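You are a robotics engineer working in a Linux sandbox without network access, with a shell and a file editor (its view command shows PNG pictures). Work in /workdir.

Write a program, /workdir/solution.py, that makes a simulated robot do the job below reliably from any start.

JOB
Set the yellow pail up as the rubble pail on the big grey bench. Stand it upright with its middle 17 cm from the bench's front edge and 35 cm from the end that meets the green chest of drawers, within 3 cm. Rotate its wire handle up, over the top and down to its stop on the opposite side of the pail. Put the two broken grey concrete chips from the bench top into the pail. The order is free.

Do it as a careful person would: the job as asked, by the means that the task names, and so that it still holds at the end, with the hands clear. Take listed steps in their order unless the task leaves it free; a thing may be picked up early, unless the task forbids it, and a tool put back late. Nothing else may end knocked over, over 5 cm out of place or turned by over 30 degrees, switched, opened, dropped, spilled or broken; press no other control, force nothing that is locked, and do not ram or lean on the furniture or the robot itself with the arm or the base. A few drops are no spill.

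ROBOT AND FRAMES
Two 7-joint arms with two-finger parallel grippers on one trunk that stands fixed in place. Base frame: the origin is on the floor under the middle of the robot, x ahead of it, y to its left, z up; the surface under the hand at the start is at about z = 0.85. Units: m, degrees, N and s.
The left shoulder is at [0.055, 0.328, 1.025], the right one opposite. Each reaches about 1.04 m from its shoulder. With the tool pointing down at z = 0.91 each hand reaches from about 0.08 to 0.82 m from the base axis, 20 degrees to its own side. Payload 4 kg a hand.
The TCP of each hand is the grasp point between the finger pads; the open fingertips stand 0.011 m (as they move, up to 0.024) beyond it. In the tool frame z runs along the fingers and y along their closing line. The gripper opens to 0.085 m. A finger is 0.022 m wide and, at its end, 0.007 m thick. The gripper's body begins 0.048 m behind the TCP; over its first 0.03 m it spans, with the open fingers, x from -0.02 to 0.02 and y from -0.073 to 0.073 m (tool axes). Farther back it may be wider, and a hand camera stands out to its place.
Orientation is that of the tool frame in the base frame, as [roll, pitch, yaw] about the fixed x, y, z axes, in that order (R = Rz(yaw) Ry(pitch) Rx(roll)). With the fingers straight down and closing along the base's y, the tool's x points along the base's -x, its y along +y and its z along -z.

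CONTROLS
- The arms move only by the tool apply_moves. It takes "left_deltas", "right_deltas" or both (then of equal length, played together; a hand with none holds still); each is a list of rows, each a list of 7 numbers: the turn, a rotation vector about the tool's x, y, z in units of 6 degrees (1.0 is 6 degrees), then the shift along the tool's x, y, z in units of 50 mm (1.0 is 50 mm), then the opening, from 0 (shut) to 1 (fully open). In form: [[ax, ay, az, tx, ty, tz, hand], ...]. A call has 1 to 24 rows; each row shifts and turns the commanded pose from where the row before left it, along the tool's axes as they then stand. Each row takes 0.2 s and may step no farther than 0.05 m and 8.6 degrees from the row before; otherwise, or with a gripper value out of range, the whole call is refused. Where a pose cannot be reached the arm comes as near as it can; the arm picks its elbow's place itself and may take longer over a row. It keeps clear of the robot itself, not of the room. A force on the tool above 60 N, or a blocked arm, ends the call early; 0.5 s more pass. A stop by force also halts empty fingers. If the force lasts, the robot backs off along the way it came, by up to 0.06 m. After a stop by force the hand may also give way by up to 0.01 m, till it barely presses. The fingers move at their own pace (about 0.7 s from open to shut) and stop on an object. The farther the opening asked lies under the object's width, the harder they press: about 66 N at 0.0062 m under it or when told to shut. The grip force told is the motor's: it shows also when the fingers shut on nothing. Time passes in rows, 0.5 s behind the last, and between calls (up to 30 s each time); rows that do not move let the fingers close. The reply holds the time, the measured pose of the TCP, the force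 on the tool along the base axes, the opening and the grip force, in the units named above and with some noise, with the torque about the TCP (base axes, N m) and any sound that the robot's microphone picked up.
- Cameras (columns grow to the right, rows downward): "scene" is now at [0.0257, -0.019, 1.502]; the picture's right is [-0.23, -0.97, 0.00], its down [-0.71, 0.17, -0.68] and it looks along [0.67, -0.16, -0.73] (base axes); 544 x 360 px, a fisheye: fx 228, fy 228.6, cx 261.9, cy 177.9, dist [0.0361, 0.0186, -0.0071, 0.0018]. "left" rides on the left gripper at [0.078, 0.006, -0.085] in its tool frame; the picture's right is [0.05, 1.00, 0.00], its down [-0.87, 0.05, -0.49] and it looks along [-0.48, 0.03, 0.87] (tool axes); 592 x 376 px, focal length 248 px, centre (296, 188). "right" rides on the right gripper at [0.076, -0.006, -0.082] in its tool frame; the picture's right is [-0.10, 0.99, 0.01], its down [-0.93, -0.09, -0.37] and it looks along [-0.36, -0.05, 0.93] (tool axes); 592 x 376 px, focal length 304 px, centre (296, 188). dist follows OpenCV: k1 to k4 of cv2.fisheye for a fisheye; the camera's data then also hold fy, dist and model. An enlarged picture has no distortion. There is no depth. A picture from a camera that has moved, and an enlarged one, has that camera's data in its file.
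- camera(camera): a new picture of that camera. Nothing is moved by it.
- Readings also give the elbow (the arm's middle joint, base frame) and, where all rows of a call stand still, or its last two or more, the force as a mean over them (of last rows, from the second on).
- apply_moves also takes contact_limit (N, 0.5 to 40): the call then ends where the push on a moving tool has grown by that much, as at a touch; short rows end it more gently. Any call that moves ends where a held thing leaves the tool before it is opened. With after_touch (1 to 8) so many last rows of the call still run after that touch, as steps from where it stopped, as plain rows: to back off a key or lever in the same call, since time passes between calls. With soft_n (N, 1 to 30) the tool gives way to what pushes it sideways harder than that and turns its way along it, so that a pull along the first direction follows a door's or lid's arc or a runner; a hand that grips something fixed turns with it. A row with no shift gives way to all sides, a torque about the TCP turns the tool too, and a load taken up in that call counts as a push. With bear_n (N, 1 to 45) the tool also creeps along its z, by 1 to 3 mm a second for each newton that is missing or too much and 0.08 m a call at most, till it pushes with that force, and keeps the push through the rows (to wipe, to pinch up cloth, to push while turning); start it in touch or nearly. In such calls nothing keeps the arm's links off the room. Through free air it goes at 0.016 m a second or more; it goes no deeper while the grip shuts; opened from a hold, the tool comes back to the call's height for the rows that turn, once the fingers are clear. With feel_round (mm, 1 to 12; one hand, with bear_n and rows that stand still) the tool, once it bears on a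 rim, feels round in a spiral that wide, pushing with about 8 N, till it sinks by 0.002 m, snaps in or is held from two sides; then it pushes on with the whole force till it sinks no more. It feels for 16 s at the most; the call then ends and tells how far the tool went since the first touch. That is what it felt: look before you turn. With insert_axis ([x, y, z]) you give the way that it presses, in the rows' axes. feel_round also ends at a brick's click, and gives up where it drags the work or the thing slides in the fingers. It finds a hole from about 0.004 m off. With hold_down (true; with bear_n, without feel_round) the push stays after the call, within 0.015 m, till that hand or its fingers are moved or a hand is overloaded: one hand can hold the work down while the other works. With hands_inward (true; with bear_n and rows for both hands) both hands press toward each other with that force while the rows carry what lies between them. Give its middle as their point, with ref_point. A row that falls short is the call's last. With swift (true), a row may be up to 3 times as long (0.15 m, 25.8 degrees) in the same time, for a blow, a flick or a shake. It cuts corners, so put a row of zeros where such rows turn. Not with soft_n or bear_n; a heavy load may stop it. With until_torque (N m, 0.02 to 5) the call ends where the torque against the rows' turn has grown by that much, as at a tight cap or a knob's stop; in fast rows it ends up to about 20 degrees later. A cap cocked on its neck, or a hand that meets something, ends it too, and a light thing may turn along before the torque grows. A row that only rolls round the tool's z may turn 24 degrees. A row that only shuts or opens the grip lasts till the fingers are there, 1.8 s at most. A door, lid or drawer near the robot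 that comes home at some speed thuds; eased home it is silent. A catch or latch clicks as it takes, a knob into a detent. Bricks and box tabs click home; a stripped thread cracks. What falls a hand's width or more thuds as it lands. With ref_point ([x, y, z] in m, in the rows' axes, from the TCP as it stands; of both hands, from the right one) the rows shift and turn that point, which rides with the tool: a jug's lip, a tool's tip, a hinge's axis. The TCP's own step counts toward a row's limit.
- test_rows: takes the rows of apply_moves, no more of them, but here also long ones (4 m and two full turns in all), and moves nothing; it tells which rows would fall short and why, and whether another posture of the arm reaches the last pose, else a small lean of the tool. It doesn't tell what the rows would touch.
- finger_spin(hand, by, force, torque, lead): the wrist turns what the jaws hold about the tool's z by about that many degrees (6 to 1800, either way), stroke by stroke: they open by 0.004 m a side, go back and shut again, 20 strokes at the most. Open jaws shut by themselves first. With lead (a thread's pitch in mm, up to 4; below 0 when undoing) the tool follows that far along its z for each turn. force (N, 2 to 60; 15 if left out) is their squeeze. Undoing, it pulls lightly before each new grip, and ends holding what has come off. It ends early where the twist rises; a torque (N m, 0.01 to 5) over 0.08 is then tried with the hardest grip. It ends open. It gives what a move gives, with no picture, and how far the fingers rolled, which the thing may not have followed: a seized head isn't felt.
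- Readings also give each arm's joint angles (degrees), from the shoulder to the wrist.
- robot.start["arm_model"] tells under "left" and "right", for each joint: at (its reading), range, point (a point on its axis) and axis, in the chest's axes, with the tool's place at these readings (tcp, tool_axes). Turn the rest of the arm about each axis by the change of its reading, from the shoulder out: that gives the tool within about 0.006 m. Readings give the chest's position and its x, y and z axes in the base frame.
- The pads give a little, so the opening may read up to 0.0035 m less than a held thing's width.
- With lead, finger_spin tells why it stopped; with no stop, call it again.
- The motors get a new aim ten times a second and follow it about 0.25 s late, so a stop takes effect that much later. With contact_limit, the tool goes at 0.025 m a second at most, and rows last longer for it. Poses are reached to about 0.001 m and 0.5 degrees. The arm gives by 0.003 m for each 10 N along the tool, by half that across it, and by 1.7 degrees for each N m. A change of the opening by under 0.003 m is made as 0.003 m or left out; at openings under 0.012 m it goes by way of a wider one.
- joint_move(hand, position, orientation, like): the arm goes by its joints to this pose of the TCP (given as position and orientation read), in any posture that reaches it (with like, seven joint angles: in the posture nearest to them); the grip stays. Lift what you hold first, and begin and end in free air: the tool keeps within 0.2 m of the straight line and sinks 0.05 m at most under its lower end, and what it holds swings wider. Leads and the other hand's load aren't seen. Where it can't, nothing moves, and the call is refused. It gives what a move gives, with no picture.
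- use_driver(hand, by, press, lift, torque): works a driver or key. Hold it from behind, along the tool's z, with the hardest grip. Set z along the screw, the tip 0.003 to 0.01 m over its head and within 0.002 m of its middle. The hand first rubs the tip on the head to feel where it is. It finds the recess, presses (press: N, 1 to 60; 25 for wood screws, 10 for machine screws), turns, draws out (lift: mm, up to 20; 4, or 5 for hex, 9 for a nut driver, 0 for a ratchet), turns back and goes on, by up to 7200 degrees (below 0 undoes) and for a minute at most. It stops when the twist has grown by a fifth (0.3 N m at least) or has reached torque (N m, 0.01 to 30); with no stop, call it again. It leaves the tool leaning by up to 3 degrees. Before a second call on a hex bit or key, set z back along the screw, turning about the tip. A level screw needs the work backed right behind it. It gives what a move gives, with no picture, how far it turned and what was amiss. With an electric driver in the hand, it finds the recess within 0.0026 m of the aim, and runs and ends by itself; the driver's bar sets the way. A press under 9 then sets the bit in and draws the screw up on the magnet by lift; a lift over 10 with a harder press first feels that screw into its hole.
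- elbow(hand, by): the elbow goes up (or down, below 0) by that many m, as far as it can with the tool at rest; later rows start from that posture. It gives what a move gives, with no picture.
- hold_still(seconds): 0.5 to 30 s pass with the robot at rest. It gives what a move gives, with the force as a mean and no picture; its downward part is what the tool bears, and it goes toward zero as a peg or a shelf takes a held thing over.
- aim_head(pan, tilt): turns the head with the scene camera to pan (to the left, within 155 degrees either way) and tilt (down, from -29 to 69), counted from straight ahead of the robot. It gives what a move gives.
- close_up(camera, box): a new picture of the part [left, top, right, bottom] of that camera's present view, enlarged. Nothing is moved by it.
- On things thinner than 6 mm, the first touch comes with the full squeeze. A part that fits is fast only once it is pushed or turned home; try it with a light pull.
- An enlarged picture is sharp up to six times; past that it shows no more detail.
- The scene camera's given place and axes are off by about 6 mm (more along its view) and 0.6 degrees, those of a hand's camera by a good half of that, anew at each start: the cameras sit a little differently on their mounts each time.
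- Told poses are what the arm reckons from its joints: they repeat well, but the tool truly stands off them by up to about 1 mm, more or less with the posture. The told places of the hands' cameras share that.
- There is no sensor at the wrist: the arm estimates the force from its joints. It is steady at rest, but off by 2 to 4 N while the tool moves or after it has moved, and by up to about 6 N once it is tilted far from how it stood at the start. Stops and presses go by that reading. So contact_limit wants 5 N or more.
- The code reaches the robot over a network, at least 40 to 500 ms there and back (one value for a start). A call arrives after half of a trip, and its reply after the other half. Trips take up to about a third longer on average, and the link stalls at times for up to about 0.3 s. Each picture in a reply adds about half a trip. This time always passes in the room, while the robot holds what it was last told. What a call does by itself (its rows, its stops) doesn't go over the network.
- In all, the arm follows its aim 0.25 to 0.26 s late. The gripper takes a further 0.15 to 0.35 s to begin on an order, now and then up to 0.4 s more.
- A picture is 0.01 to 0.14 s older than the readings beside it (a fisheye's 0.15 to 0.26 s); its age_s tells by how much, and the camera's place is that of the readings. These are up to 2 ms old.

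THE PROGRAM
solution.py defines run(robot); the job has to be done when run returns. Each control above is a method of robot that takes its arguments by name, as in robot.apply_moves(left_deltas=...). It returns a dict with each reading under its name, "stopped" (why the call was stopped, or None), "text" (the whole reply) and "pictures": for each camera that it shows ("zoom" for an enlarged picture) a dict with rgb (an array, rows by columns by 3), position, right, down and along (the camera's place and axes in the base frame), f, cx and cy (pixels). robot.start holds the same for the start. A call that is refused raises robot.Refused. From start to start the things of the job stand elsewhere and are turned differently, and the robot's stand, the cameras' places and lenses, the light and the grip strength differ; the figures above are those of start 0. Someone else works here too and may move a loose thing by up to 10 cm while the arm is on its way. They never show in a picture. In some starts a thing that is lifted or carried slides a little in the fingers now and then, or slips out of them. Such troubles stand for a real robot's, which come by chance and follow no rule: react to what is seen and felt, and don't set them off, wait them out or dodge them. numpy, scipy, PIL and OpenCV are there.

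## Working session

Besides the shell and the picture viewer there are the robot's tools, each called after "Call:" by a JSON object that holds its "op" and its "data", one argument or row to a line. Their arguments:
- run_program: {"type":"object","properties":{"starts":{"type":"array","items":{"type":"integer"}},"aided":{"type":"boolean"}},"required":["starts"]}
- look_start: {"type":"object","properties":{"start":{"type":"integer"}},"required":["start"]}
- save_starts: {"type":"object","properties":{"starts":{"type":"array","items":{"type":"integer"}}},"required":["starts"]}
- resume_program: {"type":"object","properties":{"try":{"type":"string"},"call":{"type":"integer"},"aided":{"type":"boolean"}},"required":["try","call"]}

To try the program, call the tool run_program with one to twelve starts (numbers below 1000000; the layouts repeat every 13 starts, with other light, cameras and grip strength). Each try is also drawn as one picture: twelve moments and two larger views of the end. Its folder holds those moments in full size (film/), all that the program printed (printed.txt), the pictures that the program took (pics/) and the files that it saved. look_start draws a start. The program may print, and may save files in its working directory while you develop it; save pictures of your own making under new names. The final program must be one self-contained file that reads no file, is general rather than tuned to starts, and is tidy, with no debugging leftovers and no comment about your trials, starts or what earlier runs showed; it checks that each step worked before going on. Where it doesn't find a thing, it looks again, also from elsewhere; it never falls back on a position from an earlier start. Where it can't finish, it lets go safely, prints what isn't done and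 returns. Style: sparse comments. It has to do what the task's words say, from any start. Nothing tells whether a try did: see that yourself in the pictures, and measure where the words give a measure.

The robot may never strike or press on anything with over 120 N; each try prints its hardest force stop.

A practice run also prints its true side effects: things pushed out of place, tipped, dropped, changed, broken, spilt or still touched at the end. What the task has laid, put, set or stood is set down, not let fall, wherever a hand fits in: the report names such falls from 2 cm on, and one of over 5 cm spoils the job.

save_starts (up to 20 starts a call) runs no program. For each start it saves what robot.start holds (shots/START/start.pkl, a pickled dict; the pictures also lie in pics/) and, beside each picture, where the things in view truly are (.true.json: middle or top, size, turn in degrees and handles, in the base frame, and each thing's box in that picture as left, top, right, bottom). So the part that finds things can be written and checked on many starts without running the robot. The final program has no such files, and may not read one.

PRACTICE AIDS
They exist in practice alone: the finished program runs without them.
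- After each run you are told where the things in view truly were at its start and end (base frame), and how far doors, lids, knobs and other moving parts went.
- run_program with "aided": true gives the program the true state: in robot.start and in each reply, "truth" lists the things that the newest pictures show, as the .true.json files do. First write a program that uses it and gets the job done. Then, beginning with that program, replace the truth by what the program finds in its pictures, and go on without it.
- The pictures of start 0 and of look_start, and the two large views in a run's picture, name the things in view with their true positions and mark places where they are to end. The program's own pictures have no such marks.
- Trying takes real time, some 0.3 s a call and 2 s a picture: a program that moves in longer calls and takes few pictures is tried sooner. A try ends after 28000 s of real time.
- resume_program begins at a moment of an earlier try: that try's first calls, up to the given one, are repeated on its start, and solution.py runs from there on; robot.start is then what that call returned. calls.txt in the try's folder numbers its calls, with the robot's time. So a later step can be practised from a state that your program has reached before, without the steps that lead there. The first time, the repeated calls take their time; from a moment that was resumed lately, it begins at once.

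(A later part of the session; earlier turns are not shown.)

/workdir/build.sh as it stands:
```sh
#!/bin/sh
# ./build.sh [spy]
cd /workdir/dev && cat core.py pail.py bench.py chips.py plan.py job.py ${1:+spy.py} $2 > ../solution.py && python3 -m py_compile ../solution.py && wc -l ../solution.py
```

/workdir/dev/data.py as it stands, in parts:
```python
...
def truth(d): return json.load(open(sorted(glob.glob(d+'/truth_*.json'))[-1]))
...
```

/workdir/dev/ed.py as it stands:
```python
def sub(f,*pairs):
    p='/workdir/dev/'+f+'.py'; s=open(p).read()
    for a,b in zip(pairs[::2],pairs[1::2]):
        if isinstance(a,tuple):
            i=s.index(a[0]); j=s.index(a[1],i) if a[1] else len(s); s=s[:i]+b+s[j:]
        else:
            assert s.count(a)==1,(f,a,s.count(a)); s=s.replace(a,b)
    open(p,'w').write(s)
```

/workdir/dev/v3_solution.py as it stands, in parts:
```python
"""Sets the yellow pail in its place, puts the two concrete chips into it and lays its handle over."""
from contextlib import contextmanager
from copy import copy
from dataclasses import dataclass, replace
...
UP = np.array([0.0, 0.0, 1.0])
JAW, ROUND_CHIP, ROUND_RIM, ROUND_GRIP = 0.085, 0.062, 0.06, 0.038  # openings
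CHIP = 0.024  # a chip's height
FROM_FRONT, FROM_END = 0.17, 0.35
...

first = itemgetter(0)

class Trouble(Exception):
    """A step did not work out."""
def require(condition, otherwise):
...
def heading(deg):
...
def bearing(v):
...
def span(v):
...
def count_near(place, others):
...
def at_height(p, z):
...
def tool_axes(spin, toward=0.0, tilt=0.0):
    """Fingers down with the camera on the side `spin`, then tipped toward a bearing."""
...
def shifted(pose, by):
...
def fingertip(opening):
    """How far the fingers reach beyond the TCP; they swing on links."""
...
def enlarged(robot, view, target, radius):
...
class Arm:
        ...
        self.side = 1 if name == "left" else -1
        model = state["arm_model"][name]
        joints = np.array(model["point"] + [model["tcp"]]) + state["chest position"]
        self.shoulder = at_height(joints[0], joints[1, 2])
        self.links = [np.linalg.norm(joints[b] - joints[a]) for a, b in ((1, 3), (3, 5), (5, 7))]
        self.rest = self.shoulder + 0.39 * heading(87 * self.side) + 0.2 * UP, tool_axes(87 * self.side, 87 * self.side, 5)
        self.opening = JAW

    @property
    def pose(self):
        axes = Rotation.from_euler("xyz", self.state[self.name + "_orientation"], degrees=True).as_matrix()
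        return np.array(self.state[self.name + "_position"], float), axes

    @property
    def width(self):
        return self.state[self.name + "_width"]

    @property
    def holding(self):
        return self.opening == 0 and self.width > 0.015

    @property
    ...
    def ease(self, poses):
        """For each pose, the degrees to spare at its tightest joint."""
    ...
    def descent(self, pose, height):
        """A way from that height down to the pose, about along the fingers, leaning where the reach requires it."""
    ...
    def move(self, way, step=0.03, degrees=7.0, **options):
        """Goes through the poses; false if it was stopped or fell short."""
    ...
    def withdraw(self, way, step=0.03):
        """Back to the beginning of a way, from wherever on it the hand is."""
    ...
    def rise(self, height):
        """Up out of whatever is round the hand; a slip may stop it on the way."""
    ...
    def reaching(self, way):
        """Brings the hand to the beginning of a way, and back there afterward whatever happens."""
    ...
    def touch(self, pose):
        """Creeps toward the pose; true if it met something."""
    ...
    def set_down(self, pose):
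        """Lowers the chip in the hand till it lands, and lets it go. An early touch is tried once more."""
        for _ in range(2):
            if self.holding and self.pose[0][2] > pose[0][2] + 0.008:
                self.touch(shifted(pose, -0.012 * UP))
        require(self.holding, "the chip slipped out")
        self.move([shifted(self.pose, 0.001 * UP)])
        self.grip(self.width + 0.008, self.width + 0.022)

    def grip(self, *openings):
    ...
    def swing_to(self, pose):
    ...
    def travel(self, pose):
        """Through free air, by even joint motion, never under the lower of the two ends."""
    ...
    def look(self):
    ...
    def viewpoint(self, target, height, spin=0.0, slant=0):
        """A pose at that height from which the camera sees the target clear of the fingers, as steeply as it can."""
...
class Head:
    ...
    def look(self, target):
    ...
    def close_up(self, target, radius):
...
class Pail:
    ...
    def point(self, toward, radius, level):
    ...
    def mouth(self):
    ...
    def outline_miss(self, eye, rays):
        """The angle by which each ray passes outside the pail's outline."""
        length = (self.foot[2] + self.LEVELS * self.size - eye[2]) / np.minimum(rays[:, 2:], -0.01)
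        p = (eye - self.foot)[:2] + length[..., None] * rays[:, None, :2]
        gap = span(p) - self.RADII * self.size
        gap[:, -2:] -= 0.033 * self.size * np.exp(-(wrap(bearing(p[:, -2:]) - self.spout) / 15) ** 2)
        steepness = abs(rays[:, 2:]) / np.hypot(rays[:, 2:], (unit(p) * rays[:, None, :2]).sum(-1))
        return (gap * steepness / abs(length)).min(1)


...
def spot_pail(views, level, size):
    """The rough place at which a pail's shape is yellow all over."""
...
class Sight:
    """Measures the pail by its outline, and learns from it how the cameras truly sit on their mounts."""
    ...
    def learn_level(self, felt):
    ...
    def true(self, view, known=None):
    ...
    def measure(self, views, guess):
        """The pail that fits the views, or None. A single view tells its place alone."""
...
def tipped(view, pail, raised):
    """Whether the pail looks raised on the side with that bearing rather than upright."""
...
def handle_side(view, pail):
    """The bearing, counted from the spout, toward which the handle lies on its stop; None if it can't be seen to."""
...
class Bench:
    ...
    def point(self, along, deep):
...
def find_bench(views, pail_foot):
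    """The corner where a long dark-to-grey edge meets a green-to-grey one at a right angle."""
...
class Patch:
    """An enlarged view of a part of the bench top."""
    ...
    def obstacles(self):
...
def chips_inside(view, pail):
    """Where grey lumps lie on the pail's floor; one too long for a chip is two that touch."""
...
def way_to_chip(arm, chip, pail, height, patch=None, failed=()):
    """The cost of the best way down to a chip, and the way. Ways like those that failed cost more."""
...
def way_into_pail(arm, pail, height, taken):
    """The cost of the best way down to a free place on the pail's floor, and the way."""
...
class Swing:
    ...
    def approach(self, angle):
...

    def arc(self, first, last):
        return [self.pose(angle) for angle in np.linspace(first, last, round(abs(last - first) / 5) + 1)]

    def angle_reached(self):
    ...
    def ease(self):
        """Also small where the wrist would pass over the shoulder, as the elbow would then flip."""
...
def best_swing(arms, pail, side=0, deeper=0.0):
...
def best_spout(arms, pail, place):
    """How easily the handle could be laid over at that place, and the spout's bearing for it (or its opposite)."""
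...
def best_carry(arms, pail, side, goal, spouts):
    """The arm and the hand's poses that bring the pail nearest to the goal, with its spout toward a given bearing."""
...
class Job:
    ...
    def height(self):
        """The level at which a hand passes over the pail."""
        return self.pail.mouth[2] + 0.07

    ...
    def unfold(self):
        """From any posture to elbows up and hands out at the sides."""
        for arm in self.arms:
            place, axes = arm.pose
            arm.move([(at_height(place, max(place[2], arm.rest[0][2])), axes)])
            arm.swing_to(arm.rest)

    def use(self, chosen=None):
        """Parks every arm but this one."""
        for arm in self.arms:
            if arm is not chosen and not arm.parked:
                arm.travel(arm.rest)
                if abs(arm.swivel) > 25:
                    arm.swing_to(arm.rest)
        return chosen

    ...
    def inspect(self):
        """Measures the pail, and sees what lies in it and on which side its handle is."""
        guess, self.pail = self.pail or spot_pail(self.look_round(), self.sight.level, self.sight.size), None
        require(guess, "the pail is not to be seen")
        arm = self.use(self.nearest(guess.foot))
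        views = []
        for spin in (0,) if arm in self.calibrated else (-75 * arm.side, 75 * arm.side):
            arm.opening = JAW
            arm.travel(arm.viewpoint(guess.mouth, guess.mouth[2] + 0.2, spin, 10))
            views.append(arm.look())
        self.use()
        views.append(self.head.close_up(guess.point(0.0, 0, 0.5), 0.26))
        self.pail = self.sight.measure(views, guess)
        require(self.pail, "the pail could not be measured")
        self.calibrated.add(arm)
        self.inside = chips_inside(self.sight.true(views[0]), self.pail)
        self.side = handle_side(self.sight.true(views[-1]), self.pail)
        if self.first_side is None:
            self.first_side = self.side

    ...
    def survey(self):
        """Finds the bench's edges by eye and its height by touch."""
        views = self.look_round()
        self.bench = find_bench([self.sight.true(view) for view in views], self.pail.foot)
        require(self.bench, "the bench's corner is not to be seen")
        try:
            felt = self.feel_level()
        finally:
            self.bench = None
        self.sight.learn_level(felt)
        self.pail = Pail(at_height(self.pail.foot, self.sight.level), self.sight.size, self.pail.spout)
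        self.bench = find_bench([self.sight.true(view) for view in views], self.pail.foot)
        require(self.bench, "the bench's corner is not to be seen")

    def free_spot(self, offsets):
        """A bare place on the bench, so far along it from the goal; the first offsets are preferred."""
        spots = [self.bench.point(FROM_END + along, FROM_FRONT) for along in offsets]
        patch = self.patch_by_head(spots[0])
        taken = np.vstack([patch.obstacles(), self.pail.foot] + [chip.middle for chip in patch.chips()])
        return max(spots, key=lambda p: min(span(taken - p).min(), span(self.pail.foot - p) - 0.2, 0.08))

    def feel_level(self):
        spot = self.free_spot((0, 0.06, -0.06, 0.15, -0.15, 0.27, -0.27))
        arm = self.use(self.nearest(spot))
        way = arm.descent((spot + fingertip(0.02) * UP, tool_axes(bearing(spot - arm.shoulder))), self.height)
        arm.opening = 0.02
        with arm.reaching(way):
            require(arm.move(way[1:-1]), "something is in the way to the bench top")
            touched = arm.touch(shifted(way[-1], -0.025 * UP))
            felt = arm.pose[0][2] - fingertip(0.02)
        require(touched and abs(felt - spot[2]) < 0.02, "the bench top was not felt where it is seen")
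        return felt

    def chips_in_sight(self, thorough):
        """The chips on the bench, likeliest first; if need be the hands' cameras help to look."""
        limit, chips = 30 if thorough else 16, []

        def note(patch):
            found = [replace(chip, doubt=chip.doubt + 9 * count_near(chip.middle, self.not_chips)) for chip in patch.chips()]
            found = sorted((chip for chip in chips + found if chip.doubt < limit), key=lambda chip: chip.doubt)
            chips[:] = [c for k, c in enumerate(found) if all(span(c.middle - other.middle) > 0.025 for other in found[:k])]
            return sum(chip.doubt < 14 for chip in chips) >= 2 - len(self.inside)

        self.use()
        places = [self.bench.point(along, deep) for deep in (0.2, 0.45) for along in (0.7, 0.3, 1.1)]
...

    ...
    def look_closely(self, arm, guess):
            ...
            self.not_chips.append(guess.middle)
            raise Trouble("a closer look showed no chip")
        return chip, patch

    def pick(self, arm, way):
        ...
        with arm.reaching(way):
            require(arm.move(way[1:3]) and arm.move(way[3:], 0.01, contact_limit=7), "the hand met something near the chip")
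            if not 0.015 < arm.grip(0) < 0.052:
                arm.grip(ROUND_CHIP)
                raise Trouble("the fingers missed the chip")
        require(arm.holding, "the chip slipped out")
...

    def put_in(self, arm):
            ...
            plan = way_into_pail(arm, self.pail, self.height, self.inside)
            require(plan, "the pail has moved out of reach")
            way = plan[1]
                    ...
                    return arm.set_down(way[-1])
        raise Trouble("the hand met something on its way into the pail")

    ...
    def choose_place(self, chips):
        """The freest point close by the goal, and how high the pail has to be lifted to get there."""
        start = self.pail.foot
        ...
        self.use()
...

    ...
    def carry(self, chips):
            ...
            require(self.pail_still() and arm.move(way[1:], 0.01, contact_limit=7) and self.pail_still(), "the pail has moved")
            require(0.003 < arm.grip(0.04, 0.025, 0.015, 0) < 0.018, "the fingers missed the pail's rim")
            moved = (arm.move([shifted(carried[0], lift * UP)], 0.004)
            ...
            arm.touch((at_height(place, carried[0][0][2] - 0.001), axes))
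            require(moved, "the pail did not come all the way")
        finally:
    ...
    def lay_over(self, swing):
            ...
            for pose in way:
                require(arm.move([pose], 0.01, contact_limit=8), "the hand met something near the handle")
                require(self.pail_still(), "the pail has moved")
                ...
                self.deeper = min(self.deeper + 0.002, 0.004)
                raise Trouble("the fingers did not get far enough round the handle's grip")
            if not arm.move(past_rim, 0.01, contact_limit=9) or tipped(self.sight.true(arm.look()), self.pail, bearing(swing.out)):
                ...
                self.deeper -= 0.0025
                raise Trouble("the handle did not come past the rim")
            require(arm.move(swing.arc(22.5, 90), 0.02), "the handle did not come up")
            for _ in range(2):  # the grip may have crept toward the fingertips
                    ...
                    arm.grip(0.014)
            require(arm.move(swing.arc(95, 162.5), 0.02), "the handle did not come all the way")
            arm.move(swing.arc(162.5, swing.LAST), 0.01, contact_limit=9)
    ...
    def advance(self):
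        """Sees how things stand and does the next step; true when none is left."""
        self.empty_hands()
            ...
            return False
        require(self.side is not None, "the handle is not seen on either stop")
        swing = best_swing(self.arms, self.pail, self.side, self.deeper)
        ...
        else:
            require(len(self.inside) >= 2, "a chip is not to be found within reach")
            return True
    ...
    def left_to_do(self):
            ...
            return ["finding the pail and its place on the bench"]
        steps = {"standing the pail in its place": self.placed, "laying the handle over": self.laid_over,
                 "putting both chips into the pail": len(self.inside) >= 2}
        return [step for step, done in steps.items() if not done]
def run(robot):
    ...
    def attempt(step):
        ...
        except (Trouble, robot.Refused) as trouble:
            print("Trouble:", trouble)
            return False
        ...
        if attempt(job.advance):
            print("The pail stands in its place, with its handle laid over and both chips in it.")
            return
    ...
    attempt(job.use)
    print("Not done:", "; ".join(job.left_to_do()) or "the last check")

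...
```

View /workdir/v/m.png

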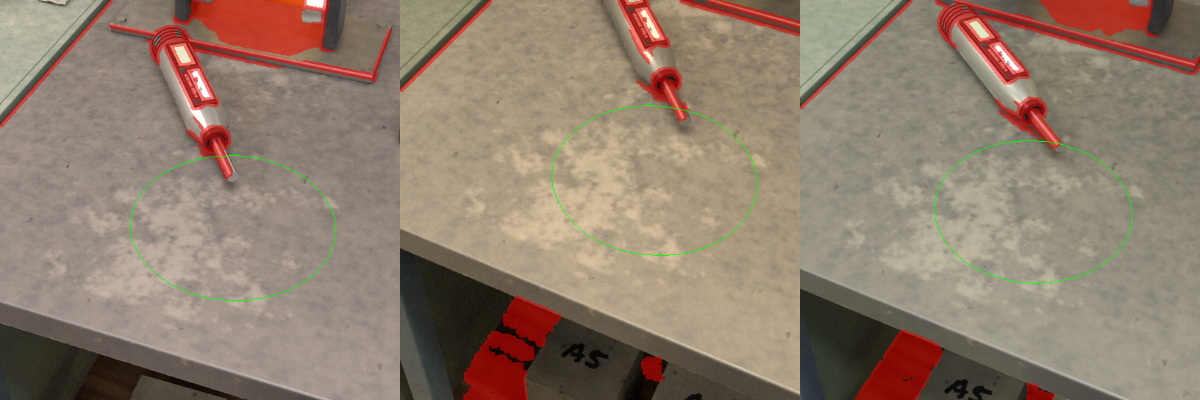

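```bash
cd /workdir && export OMP_NUM_THREADS=1 && python3 - <<'E'
import json,glob,sys,numpy as np
sys.path.insert(0,'dev'); from data import *
for L in range(13):
    H={}
    for f in sorted(glob.glob('runs/010_start%d/truth_*.json'%L)):
        H.update({k:v for k,v in json.load(open(f)).items() if 'rebound' in k})
    h=H.get('rebound hammer'); p=H.get('rebound hammer plunger')
    print(L,h and (h['centre'][:2],h['yaw']),p and (p['centre'][:2],'%.3f'%np.linalg.norm(np.array(p['centre'][:2])-GOALS[L]),p.get('handles'),p['axis'][:2]))
for d in ('019_start107','021_start117','021_start118'):
    print(d,[(v['centre'],v.get('yaw'),v.get('axis')) for k,v in json.load(open('runs/%s/truth.json'%d)).items() if 'rebound' in k])
E
P=runs/019_start107/pics; python3 mont.py v/m.png 3 0.7 $(ls $P/*_left.png | tail -4 | sed -n '1p;2p;4p')
```

```text
0 ([0.841, 0.278], -144.0) ([0.717, 0.189], '0.126', None, [0.81, 0.59])
1 ([0.781, 0.489], -123.0) ([0.697, 0.362], '0.132', None, [0.55, 0.83])
2 ([0.815, 0.424], -152.0) ([0.681, 0.352], '0.165', None, [0.88, 0.47])
3 ([0.843, 0.414], -140.0) ([0.726, 0.316], '0.113', None, [0.77, 0.64])
4 ([0.802, 0.493], -113.0) ([0.743, 0.352], '0.171', None, [0.39, 0.92])
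5 ([0.713, 0.392], -40.0) ([0.83, 0.294], '0.300', None, [-0.76, 0.65])
6 None None
7 ([0.831, 0.347], -66.0) ([0.894, 0.208], '0.330', None, [-0.41, 0.91])
8 ([0.334, 0.829], -26.0) ([0.47, 0.762], '0.288', None, [-0.9, 0.44])
9 ([0.874, 0.395], -116.0) ([0.807, 0.258], '0.209', None, [0.44, 0.9])
10 None ([0.827, 0.344], '0.217', None, [0.27, 0.96])
11 ([0.756, 0.479], -144.0) ([0.633, 0.389], '0.156', None, [0.81, 0.59])
12 ([0.837, 0.432], -54.0) None
019_start107 [([0.742, 0.329, 0.873], None, [0.77, 0.64, 0.0]), ([0.859, 0.427, 0.875], -140.0, None)]
021_start117 [([0.717, 0.189, 0.875], None, [0.81, 0.59, 0.0]), ([0.841, 0.278, 0.877], -144.0, None)]
021_start118 [([0.697, 0.362, 0.874], None, [0.55, 0.84, 0.0]), ([0.781, 0.489, 0.875], -123.0, None)]
```

View /workdir/v/m.png

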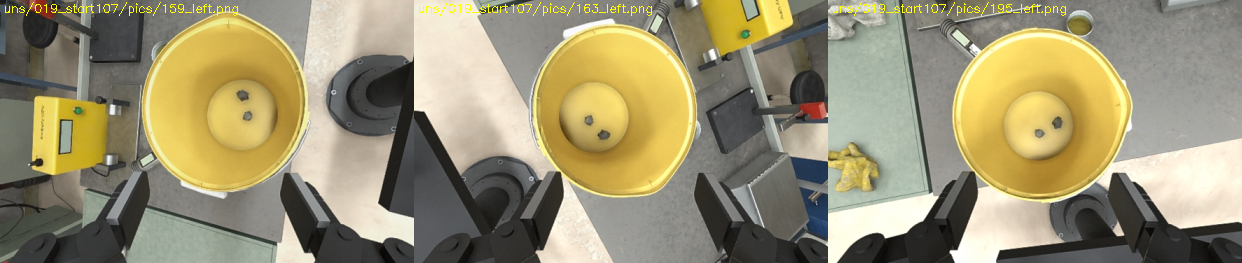

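```bash
cd /workdir && export OMP_NUM_THREADS=1 && cat > dev/job.py <<'E'


# ---------------------------------------------------------------- the job

class Job:
    def __init__(self, robot):
        state = dict(robot.start)
        self.robot = robot
        self.arms = [Arm(robot, state, name) for name in ("left", "right")]
        self.head = Head(robot, state)
        self.sight = Sight()
        self.calibrated = set()
        self.pail = self.bench = self.aim = self.side = self.first_side = self.way_back = None
        self.inside, self.not_chips, self.cramped, self.failed_grasps = [], [], [], []
        self.surveyed = False
        self.vain_searches = 0
        self.deeper = 0.0

    @property
    def height(self):
        """The level at which a hand passes over the pail."""
        return self.sight.level + Pail.HEIGHT * self.sight.size + 0.07

    @property
    def goal(self):
        return self.bench.point(FROM_END, FROM_FRONT)

    @property
    def placed(self):
        return span(self.pail.foot - self.goal) < 0.02

    @property
    def laid_over(self):
        return self.side not in (None, self.first_side)

    def unfold(self):
        """From any posture to elbows up and hands out at the sides."""
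        for arm in self.arms:
            place, axes = arm.pose
            arm.move([(at_height(place, max(place[2], arm.rest[0][2])), axes)])
            with suppress(self.robot.Refused):
                arm.swing_to(arm.rest)

    def use(self, chosen=None):
        """Parks every arm but this one."""
        for arm in self.arms:
            if arm is not chosen and not arm.parked:
                arm.travel(arm.rest)
                if abs(arm.swivel) > 25:
                    arm.swing_to(arm.rest)
        return chosen

    def nearest(self, place):
        return min(self.arms, key=lambda arm: span(place - arm.shoulder))

    # ------------------------------------------------------------ looking

    def look_round(self):
        """After a search in vain the hands go elsewhere and look too."""
        self.use()
        views = []
        if self.vain_searches % 3:
            for arm in self.arms:
                ahead = arm.shoulder + 0.6 * heading(25.0 * arm.side * (self.vain_searches % 3 - 1))
                arm.travel(arm.viewpoint(at_height(ahead, self.sight.level), self.height + 0.12, 0, 20))
                views.append(arm.look())
        return views + [self.head.look(at_height(0.7 * heading(pan), self.sight.level)) for pan in (-50, 0, 50)]

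    def found(self, thing, name):
        self.vain_searches += thing is None
        require(thing, f"{name} is not to be seen")
        return thing

    def patch_by_head(self, place):
        return Patch(self.sight.true(self.head.close_up(place, 0.22)), self.bench, self.pail)

    def patch_by_hand(self, arm, place, spin=0.0):
        self.use(arm).travel(arm.viewpoint(place, self.height + 0.01, spin))
        return Patch(self.sight.true(enlarged(self.robot, arm.look(), place, 0.135)), self.bench, self.pail)

    def inspect(self):
        """Measures the pail, and sees what lies in it and on which side its handle is."""
        guess = self.pail or self.found(spot_pail(self.look_round(), self.sight.level, self.sight.size), "the pail")
        arm = self.use(self.nearest(guess.foot))
        arm.opening = JAW
        views = []
        for spin in (0,) if arm in self.calibrated else (-75 * arm.side, 75 * arm.side):
            arm.travel(arm.viewpoint(guess.mouth, guess.mouth[2] + 0.2, spin, 10))
            views.append(arm.look())
        self.use()
        views.append(self.head.close_up(guess.middle, 0.26))
        self.calibrated.discard(arm)
        self.pail = self.sight.measure(views, guess)
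        self.found(self.pail, "the pail's outline")
        self.inside = chips_inside(self.sight.true(views[0]), self.pail)
        self.side = handle_side(self.sight.true(views[-1]), self.pail)
        require(self.side is not None, "the handle is not seen on either stop")
        self.calibrated.add(arm)
        if self.first_side is None:
            self.first_side = self.side

    def pail_still(self):
        seen = self.sight.measure([self.head.close_up(self.pail.middle, 0.26)], self.pail)
        if seen and span(seen.foot - self.pail.foot) > 0.005:
            self.inside = [place + seen.foot - self.pail.foot for place in self.inside]
            self.pail = seen
            return False
        return True

    def survey(self):
        """Finds the bench's edges by eye and its height by touch."""
        views = [view for view in self.look_round() if view.camera == "scene"]

        def bench():
            return self.found(find_bench([self.sight.true(view) for view in views], self.pail.foot), "the bench's end")

        self.bench = bench()
        self.sight.learn_level(self.feel_level())
        self.pail = Pail(at_height(self.pail.foot, self.sight.level), self.sight.size, self.pail.spout)
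        self.bench = bench()
        self.surveyed = True

    def free_spot(self, offsets):
        """A bare place on the bench, so far along it from the goal; the first offsets are preferred."""
        spots = [self.bench.point(FROM_END + along, FROM_FRONT) for along in offsets]
        patch = self.patch_by_head(spots[0])
        taken = np.vstack([patch.obstacles(), self.pail.foot] + [chip.middle for chip in patch.chips()])
        return max(spots, key=lambda p: min(span(taken - p).min(), span(self.pail.foot - p) - 0.2, 0.08))

    def feel_level(self):
        self.use()
        spot = self.free_spot((0, 0.06, -0.06, 0.15, -0.15, 0.27, -0.27))
        arm = self.nearest(spot)
        arm.opening = 0.02
        way = arm.descent((spot + fingertip(arm.opening) * UP, tool_axes(bearing(spot - arm.shoulder))), self.height)
        with arm.reaching(way):
            require(arm.move(way[1:-1], 0.015, contact_limit=9), "something is in the way to the bench top")
            touched = arm.touch(shifted(way[-1], -0.025 * UP))
            felt = arm.pose[0][2] - fingertip(arm.opening)
        require(touched and abs(felt - spot[2]) < 0.02, "the bench top was not felt where it is seen")
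        return felt

    # ------------------------------------------------------------ the chips

    def chips_in_sight(self, thorough):
        """The chips on the bench, likeliest first; if need be the hands' cameras help to look."""
        wanted, limit, chips = 2 - len(self.inside), 30 if thorough else 16, []

        def note(patch):
            seen = [replace(c, doubt=c.doubt + 9 * count_near(c.middle, self.not_chips)) for c in patch.chips()]
            seen = sorted((c for c in chips + seen if c.doubt < limit), key=lambda c: c.doubt)
            chips[:] = [c for k, c in enumerate(seen) if not count_near(c.middle, [o.middle for o in seen[:k]])]
            return sum(c.doubt < 14 for c in chips) >= wanted

        self.use()
        places = [self.bench.point(along, deep) for deep in (0.2, 0.45) for along in (0.7, 0.3, 1.1)]
        if not any(note(self.patch_by_head(place)) for place in places) and thorough:
            for deep, along in product((0.36, 0.12, 0.55), np.arange(0.15, 1.4, 0.22)):
                place = self.bench.point(along, deep)
                arm = self.nearest(place)
                if span(place - arm.shoulder) < 0.95 and note(self.patch_by_hand(arm, place)):
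                    break
        return chips[:wanted]

    def fetch_one(self, chips):
        """Puts a chip into the pail, or else down where the other arm can take it over; false if none can be tried.

        A chip that is hard to get at waits till the pail is in its place, unless it lies there."""
        into_pail = {arm: way_into_pail(arm, self.pail, self.height, self.inside)[0] for arm in self.arms}

        def options(chips, patch=None):
            for chip, arm in product(chips, self.arms):
                due = self.placed or span(chip.middle - self.goal) < 0.2
                if due or (into_pail[arm] < np.inf and not count_near(chip.middle, self.cramped)):
                    cost, way = way_to_chip(arm, chip, self.pail, self.height, patch, self.failed_grasps)
                    if way and (due or cost < 8):
                        yield cost + min(into_pail[arm], 6), chip, arm, way

        rough = min(options(chips), key=first, default=None)
        if not rough:
            return False
        _, guess, arm, _ = rough
        chip, patch = self.look_closely(arm, guess)
        best = min(options([chip], patch), key=first, default=None)
        if not best:
            self.cramped.append(guess.middle)
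            return True
        _, _, arm, way = best
        self.pick(self.use(arm), way)
        if into_pail[arm] < np.inf:
            self.put_in(arm)
        else:
            spot = self.free_spot((0.3, 0.35, 0.26, 0.4, 0.45)) + fingertip(0.03) * UP
            self.put_down(arm, arm.descent((spot, tool_axes(bearing(spot - arm.shoulder))), self.height))
        return True

    def look_closely(self, arm, guess):
        patch = self.patch_by_hand(arm, guess.middle, (0, 40, -40)[count_near(guess.middle, self.not_chips) % 3])
        seen = [(chip.doubt + min(span(chip.middle - guess.middle) / 0.006, 9), chip) for chip in patch.chips()]
        doubt, chip = min(seen, key=first, default=(np.inf, None))
        if doubt > 24:
            self.not_chips.append(guess.middle)
            raise Trouble("a closer look showed no chip")
        return chip, patch

    def pick(self, arm, way):
        self.way_back = way
        arm.opening = ROUND_CHIP
        with arm.reaching(way):
            require(self.pail_still(), "the pail has moved")
            self.failed_grasps.append(way[-1])
            require(arm.move(way[1:], 0.015, contact_limit=7), "the hand met something near the chip")
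            if not 0.015 < arm.grip(0) < 0.052:
                arm.grip(ROUND_CHIP)
                raise Trouble("the fingers missed the chip")
        require(arm.holding, "the chip slipped out")
        self.failed_grasps.pop()

    def put_in(self, arm):
        for _ in range(3):
            way = way_into_pail(arm, self.pail, self.height, self.inside)[1]
            require(way, "the pail has moved out of reach")
            with arm.reaching(way):
                require(arm.holding, "the chip slipped out")
                if self.pail_still() and arm.move(way[1:-1], 0.015, contact_limit=9):
                    arm.set_down(way[-1])
                    return
        raise Trouble("the hand met something on its way into the pail")

    def put_down(self, arm, way):
        with arm.reaching(way):
            arm.move(way[1:-1], 0.015, contact_limit=9)
            arm.set_down(way[-1])

    def empty_hands(self):
        for arm in self.arms:
            if arm.holding:
                self.put_down(arm, self.way_back)

    # ------------------------------------------------------------ the pail and its handle

    def choose_place(self, chips):
        """The freest point close by the goal, and how high the pail has to be lifted to get there."""
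        start = self.pail.foot
        if span(start - self.goal) < 0.25:
            return self.goal if self.aim is None else self.aim, LOW_LIFT
        self.use()
        things = np.vstack([self.patch_by_head(place).obstacles() for place in (self.goal, (start + self.goal) / 2)])
        things = np.vstack([things[span(things - start) > 0.2]] + [chip.middle for chip in chips])

        def room(place):
            return span(things - place).min(initial=1) - 0.385 * self.pail.size

        places = [self.goal + shift * heading(a) for shift in (0, 0.004, 0.008, 0.012) for a in range(0, 360, 20)]
        place = max(places, key=lambda p: min(room(p), 0.012))
        clear = all(room(p) > 0.015 for p in np.linspace(start, place, 20)[:-5])
        return place, LOW_LIFT if clear else HIGH_LIFT

    def bring_pail(self, chips):
        """Takes the pail to its place, turned so that its handle can be laid over.

        If the arms couldn't do that there, the pail is at first only turned."""
        self.aim, lift = self.choose_place(chips)
        place, spouts = self.aim, [self.pail.spout]
        if not self.laid_over:
            there, here = (best_spout(self.arms, self.pail, p) for p in (self.goal, self.pail.foot))
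            if there[0] < min(SWING_EASE, here[0]):
                there, place, lift = here, self.pail.foot, LOW_LIFT
            spouts = [there[1], there[1] + 180]
        self.not_chips.clear()
        self.carry(*best_carry(self.arms, self.pail, self.side, place, spouts), lift)

    def carry(self, arm, carried, lift):
        grasp = carried[0]
        way = self.use(arm).descent(grasp, self.height)
        arm.opening = ROUND_RIM
        arm.travel(way[0])
        require(self.pail_still(), "the pail has moved")
        try:
            require(arm.move(way[1:], 0.01, contact_limit=7), "the hand met something near the rim")
            require(self.pail_still(), "the pail has moved")
            require(0.003 < arm.grip(0.04, 0.025, 0.015, 0) < 0.018, "the fingers missed the pail's rim")
            moved = (arm.move([shifted(grasp, lift * UP)], 0.004)
                     and arm.move([shifted(pose, lift * UP) for pose in carried[1:]], 0.025, 5))
            place, axes = arm.pose
            self.pail.foot = at_height(place + axes @ grasp[1].T @ (self.pail.foot - grasp[0]), self.sight.level)
            arm.touch((at_height(place, grasp[0][2] - 0.001), axes))
            require(moved, "the pail did not come all the way")
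        finally:
            arm.grip(*np.linspace(arm.width, ROUND_RIM, 9)[1:])
            arm.rise(self.height)

    def lay_over(self, swing):
        arm = self.use(swing.arm)
        way = swing.approach(swing.FIRST)
        arm.opening = ROUND_GRIP
        arm.travel(way[0])
        try:
            for pose in way:
                require(arm.move([pose], 0.01, contact_limit=8), "the hand met something near the handle")
                require(self.pail_still(), "the pail has moved")
            self.raise_handle(arm, swing)
            require(arm.move(swing.arc(95, 162), 0.02), "the handle did not come all the way")
            arm.move(swing.arc(162, swing.LAST), 0.01, contact_limit=9)
        finally:
            if arm.opening < ROUND_GRIP:
                arm.grip(LOOSE, ROUND_GRIP)
                way = swing.approach(swing.angle_reached())
            arm.withdraw(way, 0.008)

    def raise_handle(self, arm, swing):
        firm = arm.grip(LOOSE, PINCH)
        if firm < Pail.GRIP * self.pail.size - 0.001:
            self.deeper = min(self.deeper + 0.002, 0.004)
            raise Trouble("the fingers did not get far enough round the handle's grip")
        past_rim = swing.arc(swing.FIRST, 18)
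        free = arm.move(past_rim, 0.01, contact_limit=9)
        if not free or tipped(self.sight.true(arm.look()), self.pail, bearing(swing.out)):
            arm.withdraw(past_rim, 0.004)
            self.deeper -= 0.0025
            raise Trouble("the handle did not come past the rim")
        require(arm.move(swing.arc(23, 90), 0.02), "the handle did not come up")
        for _ in range(2):
            if arm.width < firm - 0.0005:  # the round grip has crept toward the fingertips
                arm.grip(LOOSE)
                swing.bite += 0.0015
                arm.move([swing.pose(90)])
                arm.grip(PINCH)

    # ------------------------------------------------------------ the order of things

    def advance(self):
        """Sees how things stand and does the next step; true when none is left."""
        self.empty_hands()
        self.inspect()
        if not self.surveyed:
            self.survey()
        if not self.left_to_do():
            return True
        chips = self.chips_in_sight(self.placed and self.laid_over) if len(self.inside) < 2 else []
        if chips and self.fetch_one(chips):
            return False
        require(not (self.placed and self.laid_over), "a chip is not to be found within reach")
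        swing = best_swing(self.arms, self.pail, self.side, self.deeper)
        if self.laid_over or swing.ease() < 1:
            self.bring_pail(chips)
        elif self.placed or best_spout(self.arms, self.pail, self.goal)[0] < SWING_EASE:
            self.lay_over(swing)
        else:
            self.bring_pail(chips)
        return False

    def left_to_do(self):
        steps = {"standing the pail in its place": self.pail and self.surveyed and self.placed,
                 "laying the handle over": self.laid_over,
                 "putting both chips into the pail": len(self.inside) >= 2}
        return [step for step, done in steps.items() if not done]


def run(robot):
    def attempt(step):
        try:
            return step()
        except (Trouble, robot.Refused) as trouble:
            print("Trouble:", trouble)
            return False

    job = Job(robot)
    job.unfold()
    if any(attempt(job.advance) for _ in range(24)):
        print("The pail stands in its place, with its handle laid over and both chips in it.")
        return
    attempt(job.empty_hands)
    attempt(job.use)
    print("Not done:", "; ".join(job.left_to_do()) or "the last check")
E
python3 - <<'E'
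exec(open('/workdir/dev/ed.py').read())
sub('core', "from contextlib import contextmanager\n", "from contextlib import contextmanager, suppress\n",
("JAW, ROUND_CHIP", "first = itemgetter"), '''FROM_FRONT, FROM_END = 0.17, 0.35  # the pail's place on the bench
JAW, ROUND_CHIP, ROUND_RIM, ROUND_GRIP, LOOSE, PINCH = 0.085, 0.062, 0.06, 0.038, 0.028, 0.014  # openings
CHIP = 0.024  # a chip's height
LOW_LIFT, HIGH_LIFT = 0.016, 0.07
SWING_EASE = 3  # degrees that the joints should have to spare for the handle

''')
sub('plan', "    def arc(self, first, last):\n        return [self.pose(angle) for angle in np.linspace(first, last, round(abs(last - first) / 5) + 1)]", "    def arc(self, begin, end):\n        return [self.pose(angle) for angle in np.linspace(begin, end, round((end - begin) / 5) + 1)]")
sub('pail', "    @property\n    def mouth", "    @property\n    def middle(self):\n        return self.point(0.0, 0, 0.5)\n\n    @property\n    def mouth")
E
cat > dev/t9.py <<'E'
_init = Job.__init__
def _i(self, robot):
    _init(self, robot); self.vain_searches = 1 + int(robot.start['left_position'][0] * 1e4) % 2
Job.__init__ = _i
E
./build.sh spy t9.py
```

```text
1278 ../solution.py
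```

Call:
{"op": "run_program", "data": {
  "starts": [133,138,146,140,141],
  "aided": true
}}

```text
start 133: the program ran to its end; ended at 473 s after 187 calls; force stops 0; side effects: none; picture: runs/022_start133/film.png
truly, at the start (base frame, m): bucket middle [0.613, -0.282, 0.986], turned -177.0 degrees; main bench top [0.905, -0.317, 0.848], turned -86.0 degrees; second bucket handle middle [0.606, -0.144, 1.097], turned to 93.0 degrees (shut 93.0, open -93.0); concrete chip middle [0.543, 0.062, 0.86], turned -123.0 degrees; rebound hammer plunger middle [0.726, 0.316, 0.873], slid to -0.0 (shut 0.0, open 0.06)
truly, at the end (base frame, m): bucket middle [0.585, 0.262, 0.986], turned -179.0 degrees; main bench top [0.905, -0.317, 0.848], turned -86.0 degrees; second bucket handle middle [0.588, 0.124, 1.097], turned to -93.0 degrees (shut 93.0, open -93.0); concrete chip middle [0.607, 0.282, 0.865], turned 70.0 degrees; concrete chip middle [0.559, 0.263, 0.864], turned -99.0 degrees
truly, parts that move: second bucket handle turns from 93 (shut) to -93 (open) degrees: 93 at the start, -93 to 93 on the way, -93 at the end; rebound hammer plunger slides from 0 (shut) to 60 (open) mm: -0 at the start, -0 to -0 on the way, -0 at the end; ultrasonic pulse tester sliding probe slides from 0 (shut) to 46 (open) mm: 0 at the start, 0 to 0 on the way, 0 at the end; bench scale tare button slides from 0 (shut) to 2 (open) mm: -0 at the start, -0 to -0 on the way, -0 at the end; cube height gauge jaw slides from 0 (shut) to 80 (open) mm: 0.3 at the start, 0.3 to 0.3 on the way, 0.3 at the end
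Trouble: the pail did not come all the way
The pail stands in its place, with its handle laid over and both chips in it.

start 138: the program ran to its end; ended at 554 s after 308 calls; force stops 0; side effects: none; picture: runs/022_start138/film.png
truly, at the start (base frame, m): bucket middle [0.599, 0.176, 0.979], turned 109.0 degrees; main bench top [0.851, 0.245, 0.844], turned -50.0 degrees; concrete chip middle [0.504, 0.431, 0.857], turned -32.0 degrees; concrete chip middle [0.305, 0.307, 0.857], turned 28.0 degrees; mould oil pot middle [0.615, 0.567, 0.867], turned -59.0 degrees
truly, at the end (base frame, m): bucket middle [0.28, 0.544, 0.979], turned 173.0 degrees; main bench top [0.851, 0.245, 0.844], turned -50.0 degrees; second bucket handle middle [0.265, 0.41, 1.086], turned to -93.0 degrees (shut 93.0, open -93.0); concrete chip middle [0.27, 0.524, 0.861], turned 39.0 degrees; concrete chip middle [0.278, 0.562, 0.861], turned 19.0 degrees; rebound hammer middle [0.334, 0.829, 0.871], turned -26.0 degrees
truly, parts that move: second bucket handle turns from 93 (shut) to -93 (open) degrees: 93 at the start, -93 to 93 on the way, -93 at the end; rebound hammer plunger slides from 0 (shut) to 60 (open) mm: -0 at the start, -0 to -0 on the way, -0 at the end; ultrasonic pulse tester sliding probe slides from 0 (shut) to 46 (open) mm: 0 at the start, 0 to 0 on the way, 0 at the end; cube height gauge jaw slides from 0 (shut) to 80 (open) mm: 0.3 at the start, 0.3 to 0.3 on the way, 0.3 at the end; bench scale tare button slides from 0 (shut) to 2 (open) mm: -0 at the start, -0 to -0 on the way, -0 at the end
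The pail stands in its place, with its handle laid over and both chips in it.

start 146: the program ran to its end; ended at 620 s after 239 calls; force stops 0; side effects: none; picture: runs/022_start146/film.png
truly, at the start (base frame, m): bucket middle [0.613, -0.282, 0.986], turned -177.0 degrees; second bucket handle middle [0.606, -0.144, 1.097], turned to 93.0 degrees (shut 93.0, open -93.0); concrete chip middle [0.543, 0.062, 0.86], turned -123.0 degrees; rebound hammer plunger middle [0.726, 0.316, 0.873], slid to -0.0 (shut 0.0, open 0.06)
truly, at the end (base frame, m): bucket middle [0.588, 0.261, 0.986], turned -177.0 degrees; main bench top [0.905, -0.317, 0.848], turned -86.0 degrees; second bucket handle middle [0.594, 0.122, 1.097], turned to -93.0 degrees (shut 93.0, open -93.0); concrete chip middle [0.595, 0.31, 0.865], turned 78.0 degrees; concrete chip middle [0.565, 0.261, 0.864], turned -114.0 degrees
truly, parts that move: second bucket handle turns from 93 (shut) to -93 (open) degrees: 93 at the start, -93 to 93 on the way, -93 at the end; rebound hammer plunger slides from 0 (shut) to 60 (open) mm: -0 at the start, -0 to 0.5 on the way, -0 at the end; ultrasonic pulse tester sliding probe slides from 0 (shut) to 46 (open) mm: 0 at the start, 0 to 0 on the way, 0 at the end; bench scale tare button slides from 0 (shut) to 2 (open) mm: -0 at the start, -0 to -0 on the way, -0 at the end; cube height gauge jaw slides from 0 (shut) to 80 (open) mm: 0.3 at the start, 0.3 to 0.3 on the way, 0.3 at the end
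The pail stands in its place, with its handle laid over and both chips in it.

start 140: the program ran to its end; ended at 451 s after 182 calls; force stops 0; side effects: none; picture: runs/022_start140/film.png
truly, at the start (base frame, m): bucket middle [0.714, -0.25, 0.969], turned 97.0 degrees; concrete chip middle [0.634, -0.033, 0.859], turned -83.0 degrees; concrete chip middle [0.488, 0.087, 0.858], turned 92.0 degrees; probe thermometer middle [0.515, -0.688, 0.856], turned -112.0 degrees
truly, at the end (base frame, m): bucket middle [0.618, 0.265, 0.969], turned 173.0 degrees; main bench top [0.863, -0.332, 0.846], turned -90.0 degrees; second bucket handle middle [0.602, 0.142, 1.067], turned to -93.0 degrees (shut 93.0, open -93.0); concrete chip middle [0.657, 0.293, 0.863], turned 30.0 degrees; concrete chip middle [0.628, 0.25, 0.862], turned -163.0 degrees
truly, parts that move: second bucket handle turns from 93 (shut) to -93 (open) degrees: 93 at the start, -93 to 93 on the way, -93 at the end; rebound hammer plunger slides from 0 (shut) to 60 (open) mm: -0 at the start, -0 to -0 on the way, -0 at the end; ultrasonic pulse tester sliding probe slides from 0 (shut) to 46 (open) mm: 0 at the start, 0 to 0 on the way, 0 at the end; bench scale tare button slides from 0 (shut) to 2 (open) mm: -0 at the start, -0 to -0 on the way, -0 at the end
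The pail stands in its place, with its handle laid over and both chips in it.

start 141: the program ran to its end; ended at 557 s after 197 calls; force stops 0; side effects: none; picture: runs/022_start141/film.png
truly, at the start (base frame, m): bucket middle [0.582, -0.282, 0.991], turned -156.0 degrees; main bench top [0.834, -0.327, 0.851], turned -86.0 degrees; second bucket handle middle [0.526, -0.153, 1.104], turned to 93.0 degrees (shut 93.0, open -93.0); concrete chip middle [0.633, -0.085, 0.862], turned -23.0 degrees; rebound hammer plunger middle [0.633, 0.389, 0.876], slid to -0.0 (shut 0.0, open 0.06); probe thermometer middle [0.477, -0.661, 0.861], turned -113.0 degrees
truly, at the end (base frame, m): bucket middle [0.553, 0.246, 0.991], turned 176.0 degrees; main bench top [0.834, -0.327, 0.851], turned -86.0 degrees; second bucket handle middle [0.544, 0.106, 1.104], turned to -93.0 degrees (shut 93.0, open -93.0); concrete chip middle [0.549, 0.189, 0.867], turned -72.0 degrees; concrete chip middle [0.541, 0.252, 0.866], turned -172.0 degrees
truly, parts that move: second bucket handle turns from 93 (shut) to -93 (open) degrees: 93 at the start, -93 to 93 on the way, -93 at the end; rebound hammer plunger slides from 0 (shut) to 60 (open) mm: -0 at the start, -0 to -0 on the way, -0 at the end; ultrasonic pulse tester sliding probe slides from 0 (shut) to 46 (open) mm: 0 at the start, 0 to 0 on the way, 0 at the end; bench scale tare button slides from 0 (shut) to 2 (open) mm: -0 at the start, -0 to -0 on the way, -0 at the end; cube height gauge jaw slides from 0 (shut) to 80 (open) mm: 0.3 at the start, 0.3 to 0.3 on the way, 0.3 at the end; ultrasonic pulse tester pulse button slides from 0 (shut) to 4 (open) mm: -0 at the start, -0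 to -0 on the way, -0 at the end
The pail stands in its place, with its handle laid over and both chips in it.
```

```bash
cd /workdir && python3 sm.py 022; python3 bite.py 022; for s in 133 146; do python3 -c "
import json;print([(v['centre'],v.get('yaw')) for k,v in json.load(open('runs/022_start$s/truth.json')).items() if k=='rebound hammer'])"; done
```

```text
133 . goal[-27  -4] pick-r put_in-r . [!112 carry the pail did not come all the way] . pick-l put_in-l . swing(48 0.0045 15 92) . | seen off true goal 40 mm
138 . goal[ 2 -2] pick-l put_in-l . carry . swing(44 0.0044 11 84) . carry . pick-l put_in-l . | seen off true goal 3 mm
140 . goal[-2 -2] pick-r put_in-r . pick-r put_in-r . carry . swing(40 0.0040 17 83) . | seen off true goal 7 mm
141 . goal[-4  1] pick-r put_in-r . . carry . pick-l put_in-l . swing(44 0.0046 10 87) . | seen off true goal 9 mm
146 . goal[-23  -4] pick-r put_in-r . . carry . pick-r put_down-r . swing(48 0.0046 15 92) . pick-l put_in-l . | seen off true goal 36 mm
t133 size 0.292 -0.8 lev -1.6 bite err -0.8 def [0.1, 0.1, 0.1, 0.1, 0.1] moved [2. 2.] tilt 0 # side -268
t138 size 0.285 -0.3 lev -0.9 bite err +0.9 def [0.3, -0.1, -0.1, -0.5, -0.5] moved [4. 2.] tilt 0 # side 84
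t140 size 0.260 +0.6 lev -0.3 bite err +0.5 def [0.2, 0.2, 0.2, 0.2, 0.2] moved [0. 0.] tilt 0 # side 82
t141 size 0.298 -0.7 lev -1.3 bite err +0.5 def [0.3, 0.3, 0.3, 0.3, 0.3] moved [ 2. -1.] tilt 0 # side 86
t146 size 0.292 +2.7 lev -0.7 bite err -2.2 def [-0.2, -0.2, -0.2, -0.6, -0.6] moved [1. 3.] tilt 1 # side -268
[([0.843, 0.414, 0.875], -140.0)]
[([0.843, 0.414, 0.875], -140.0)]
```

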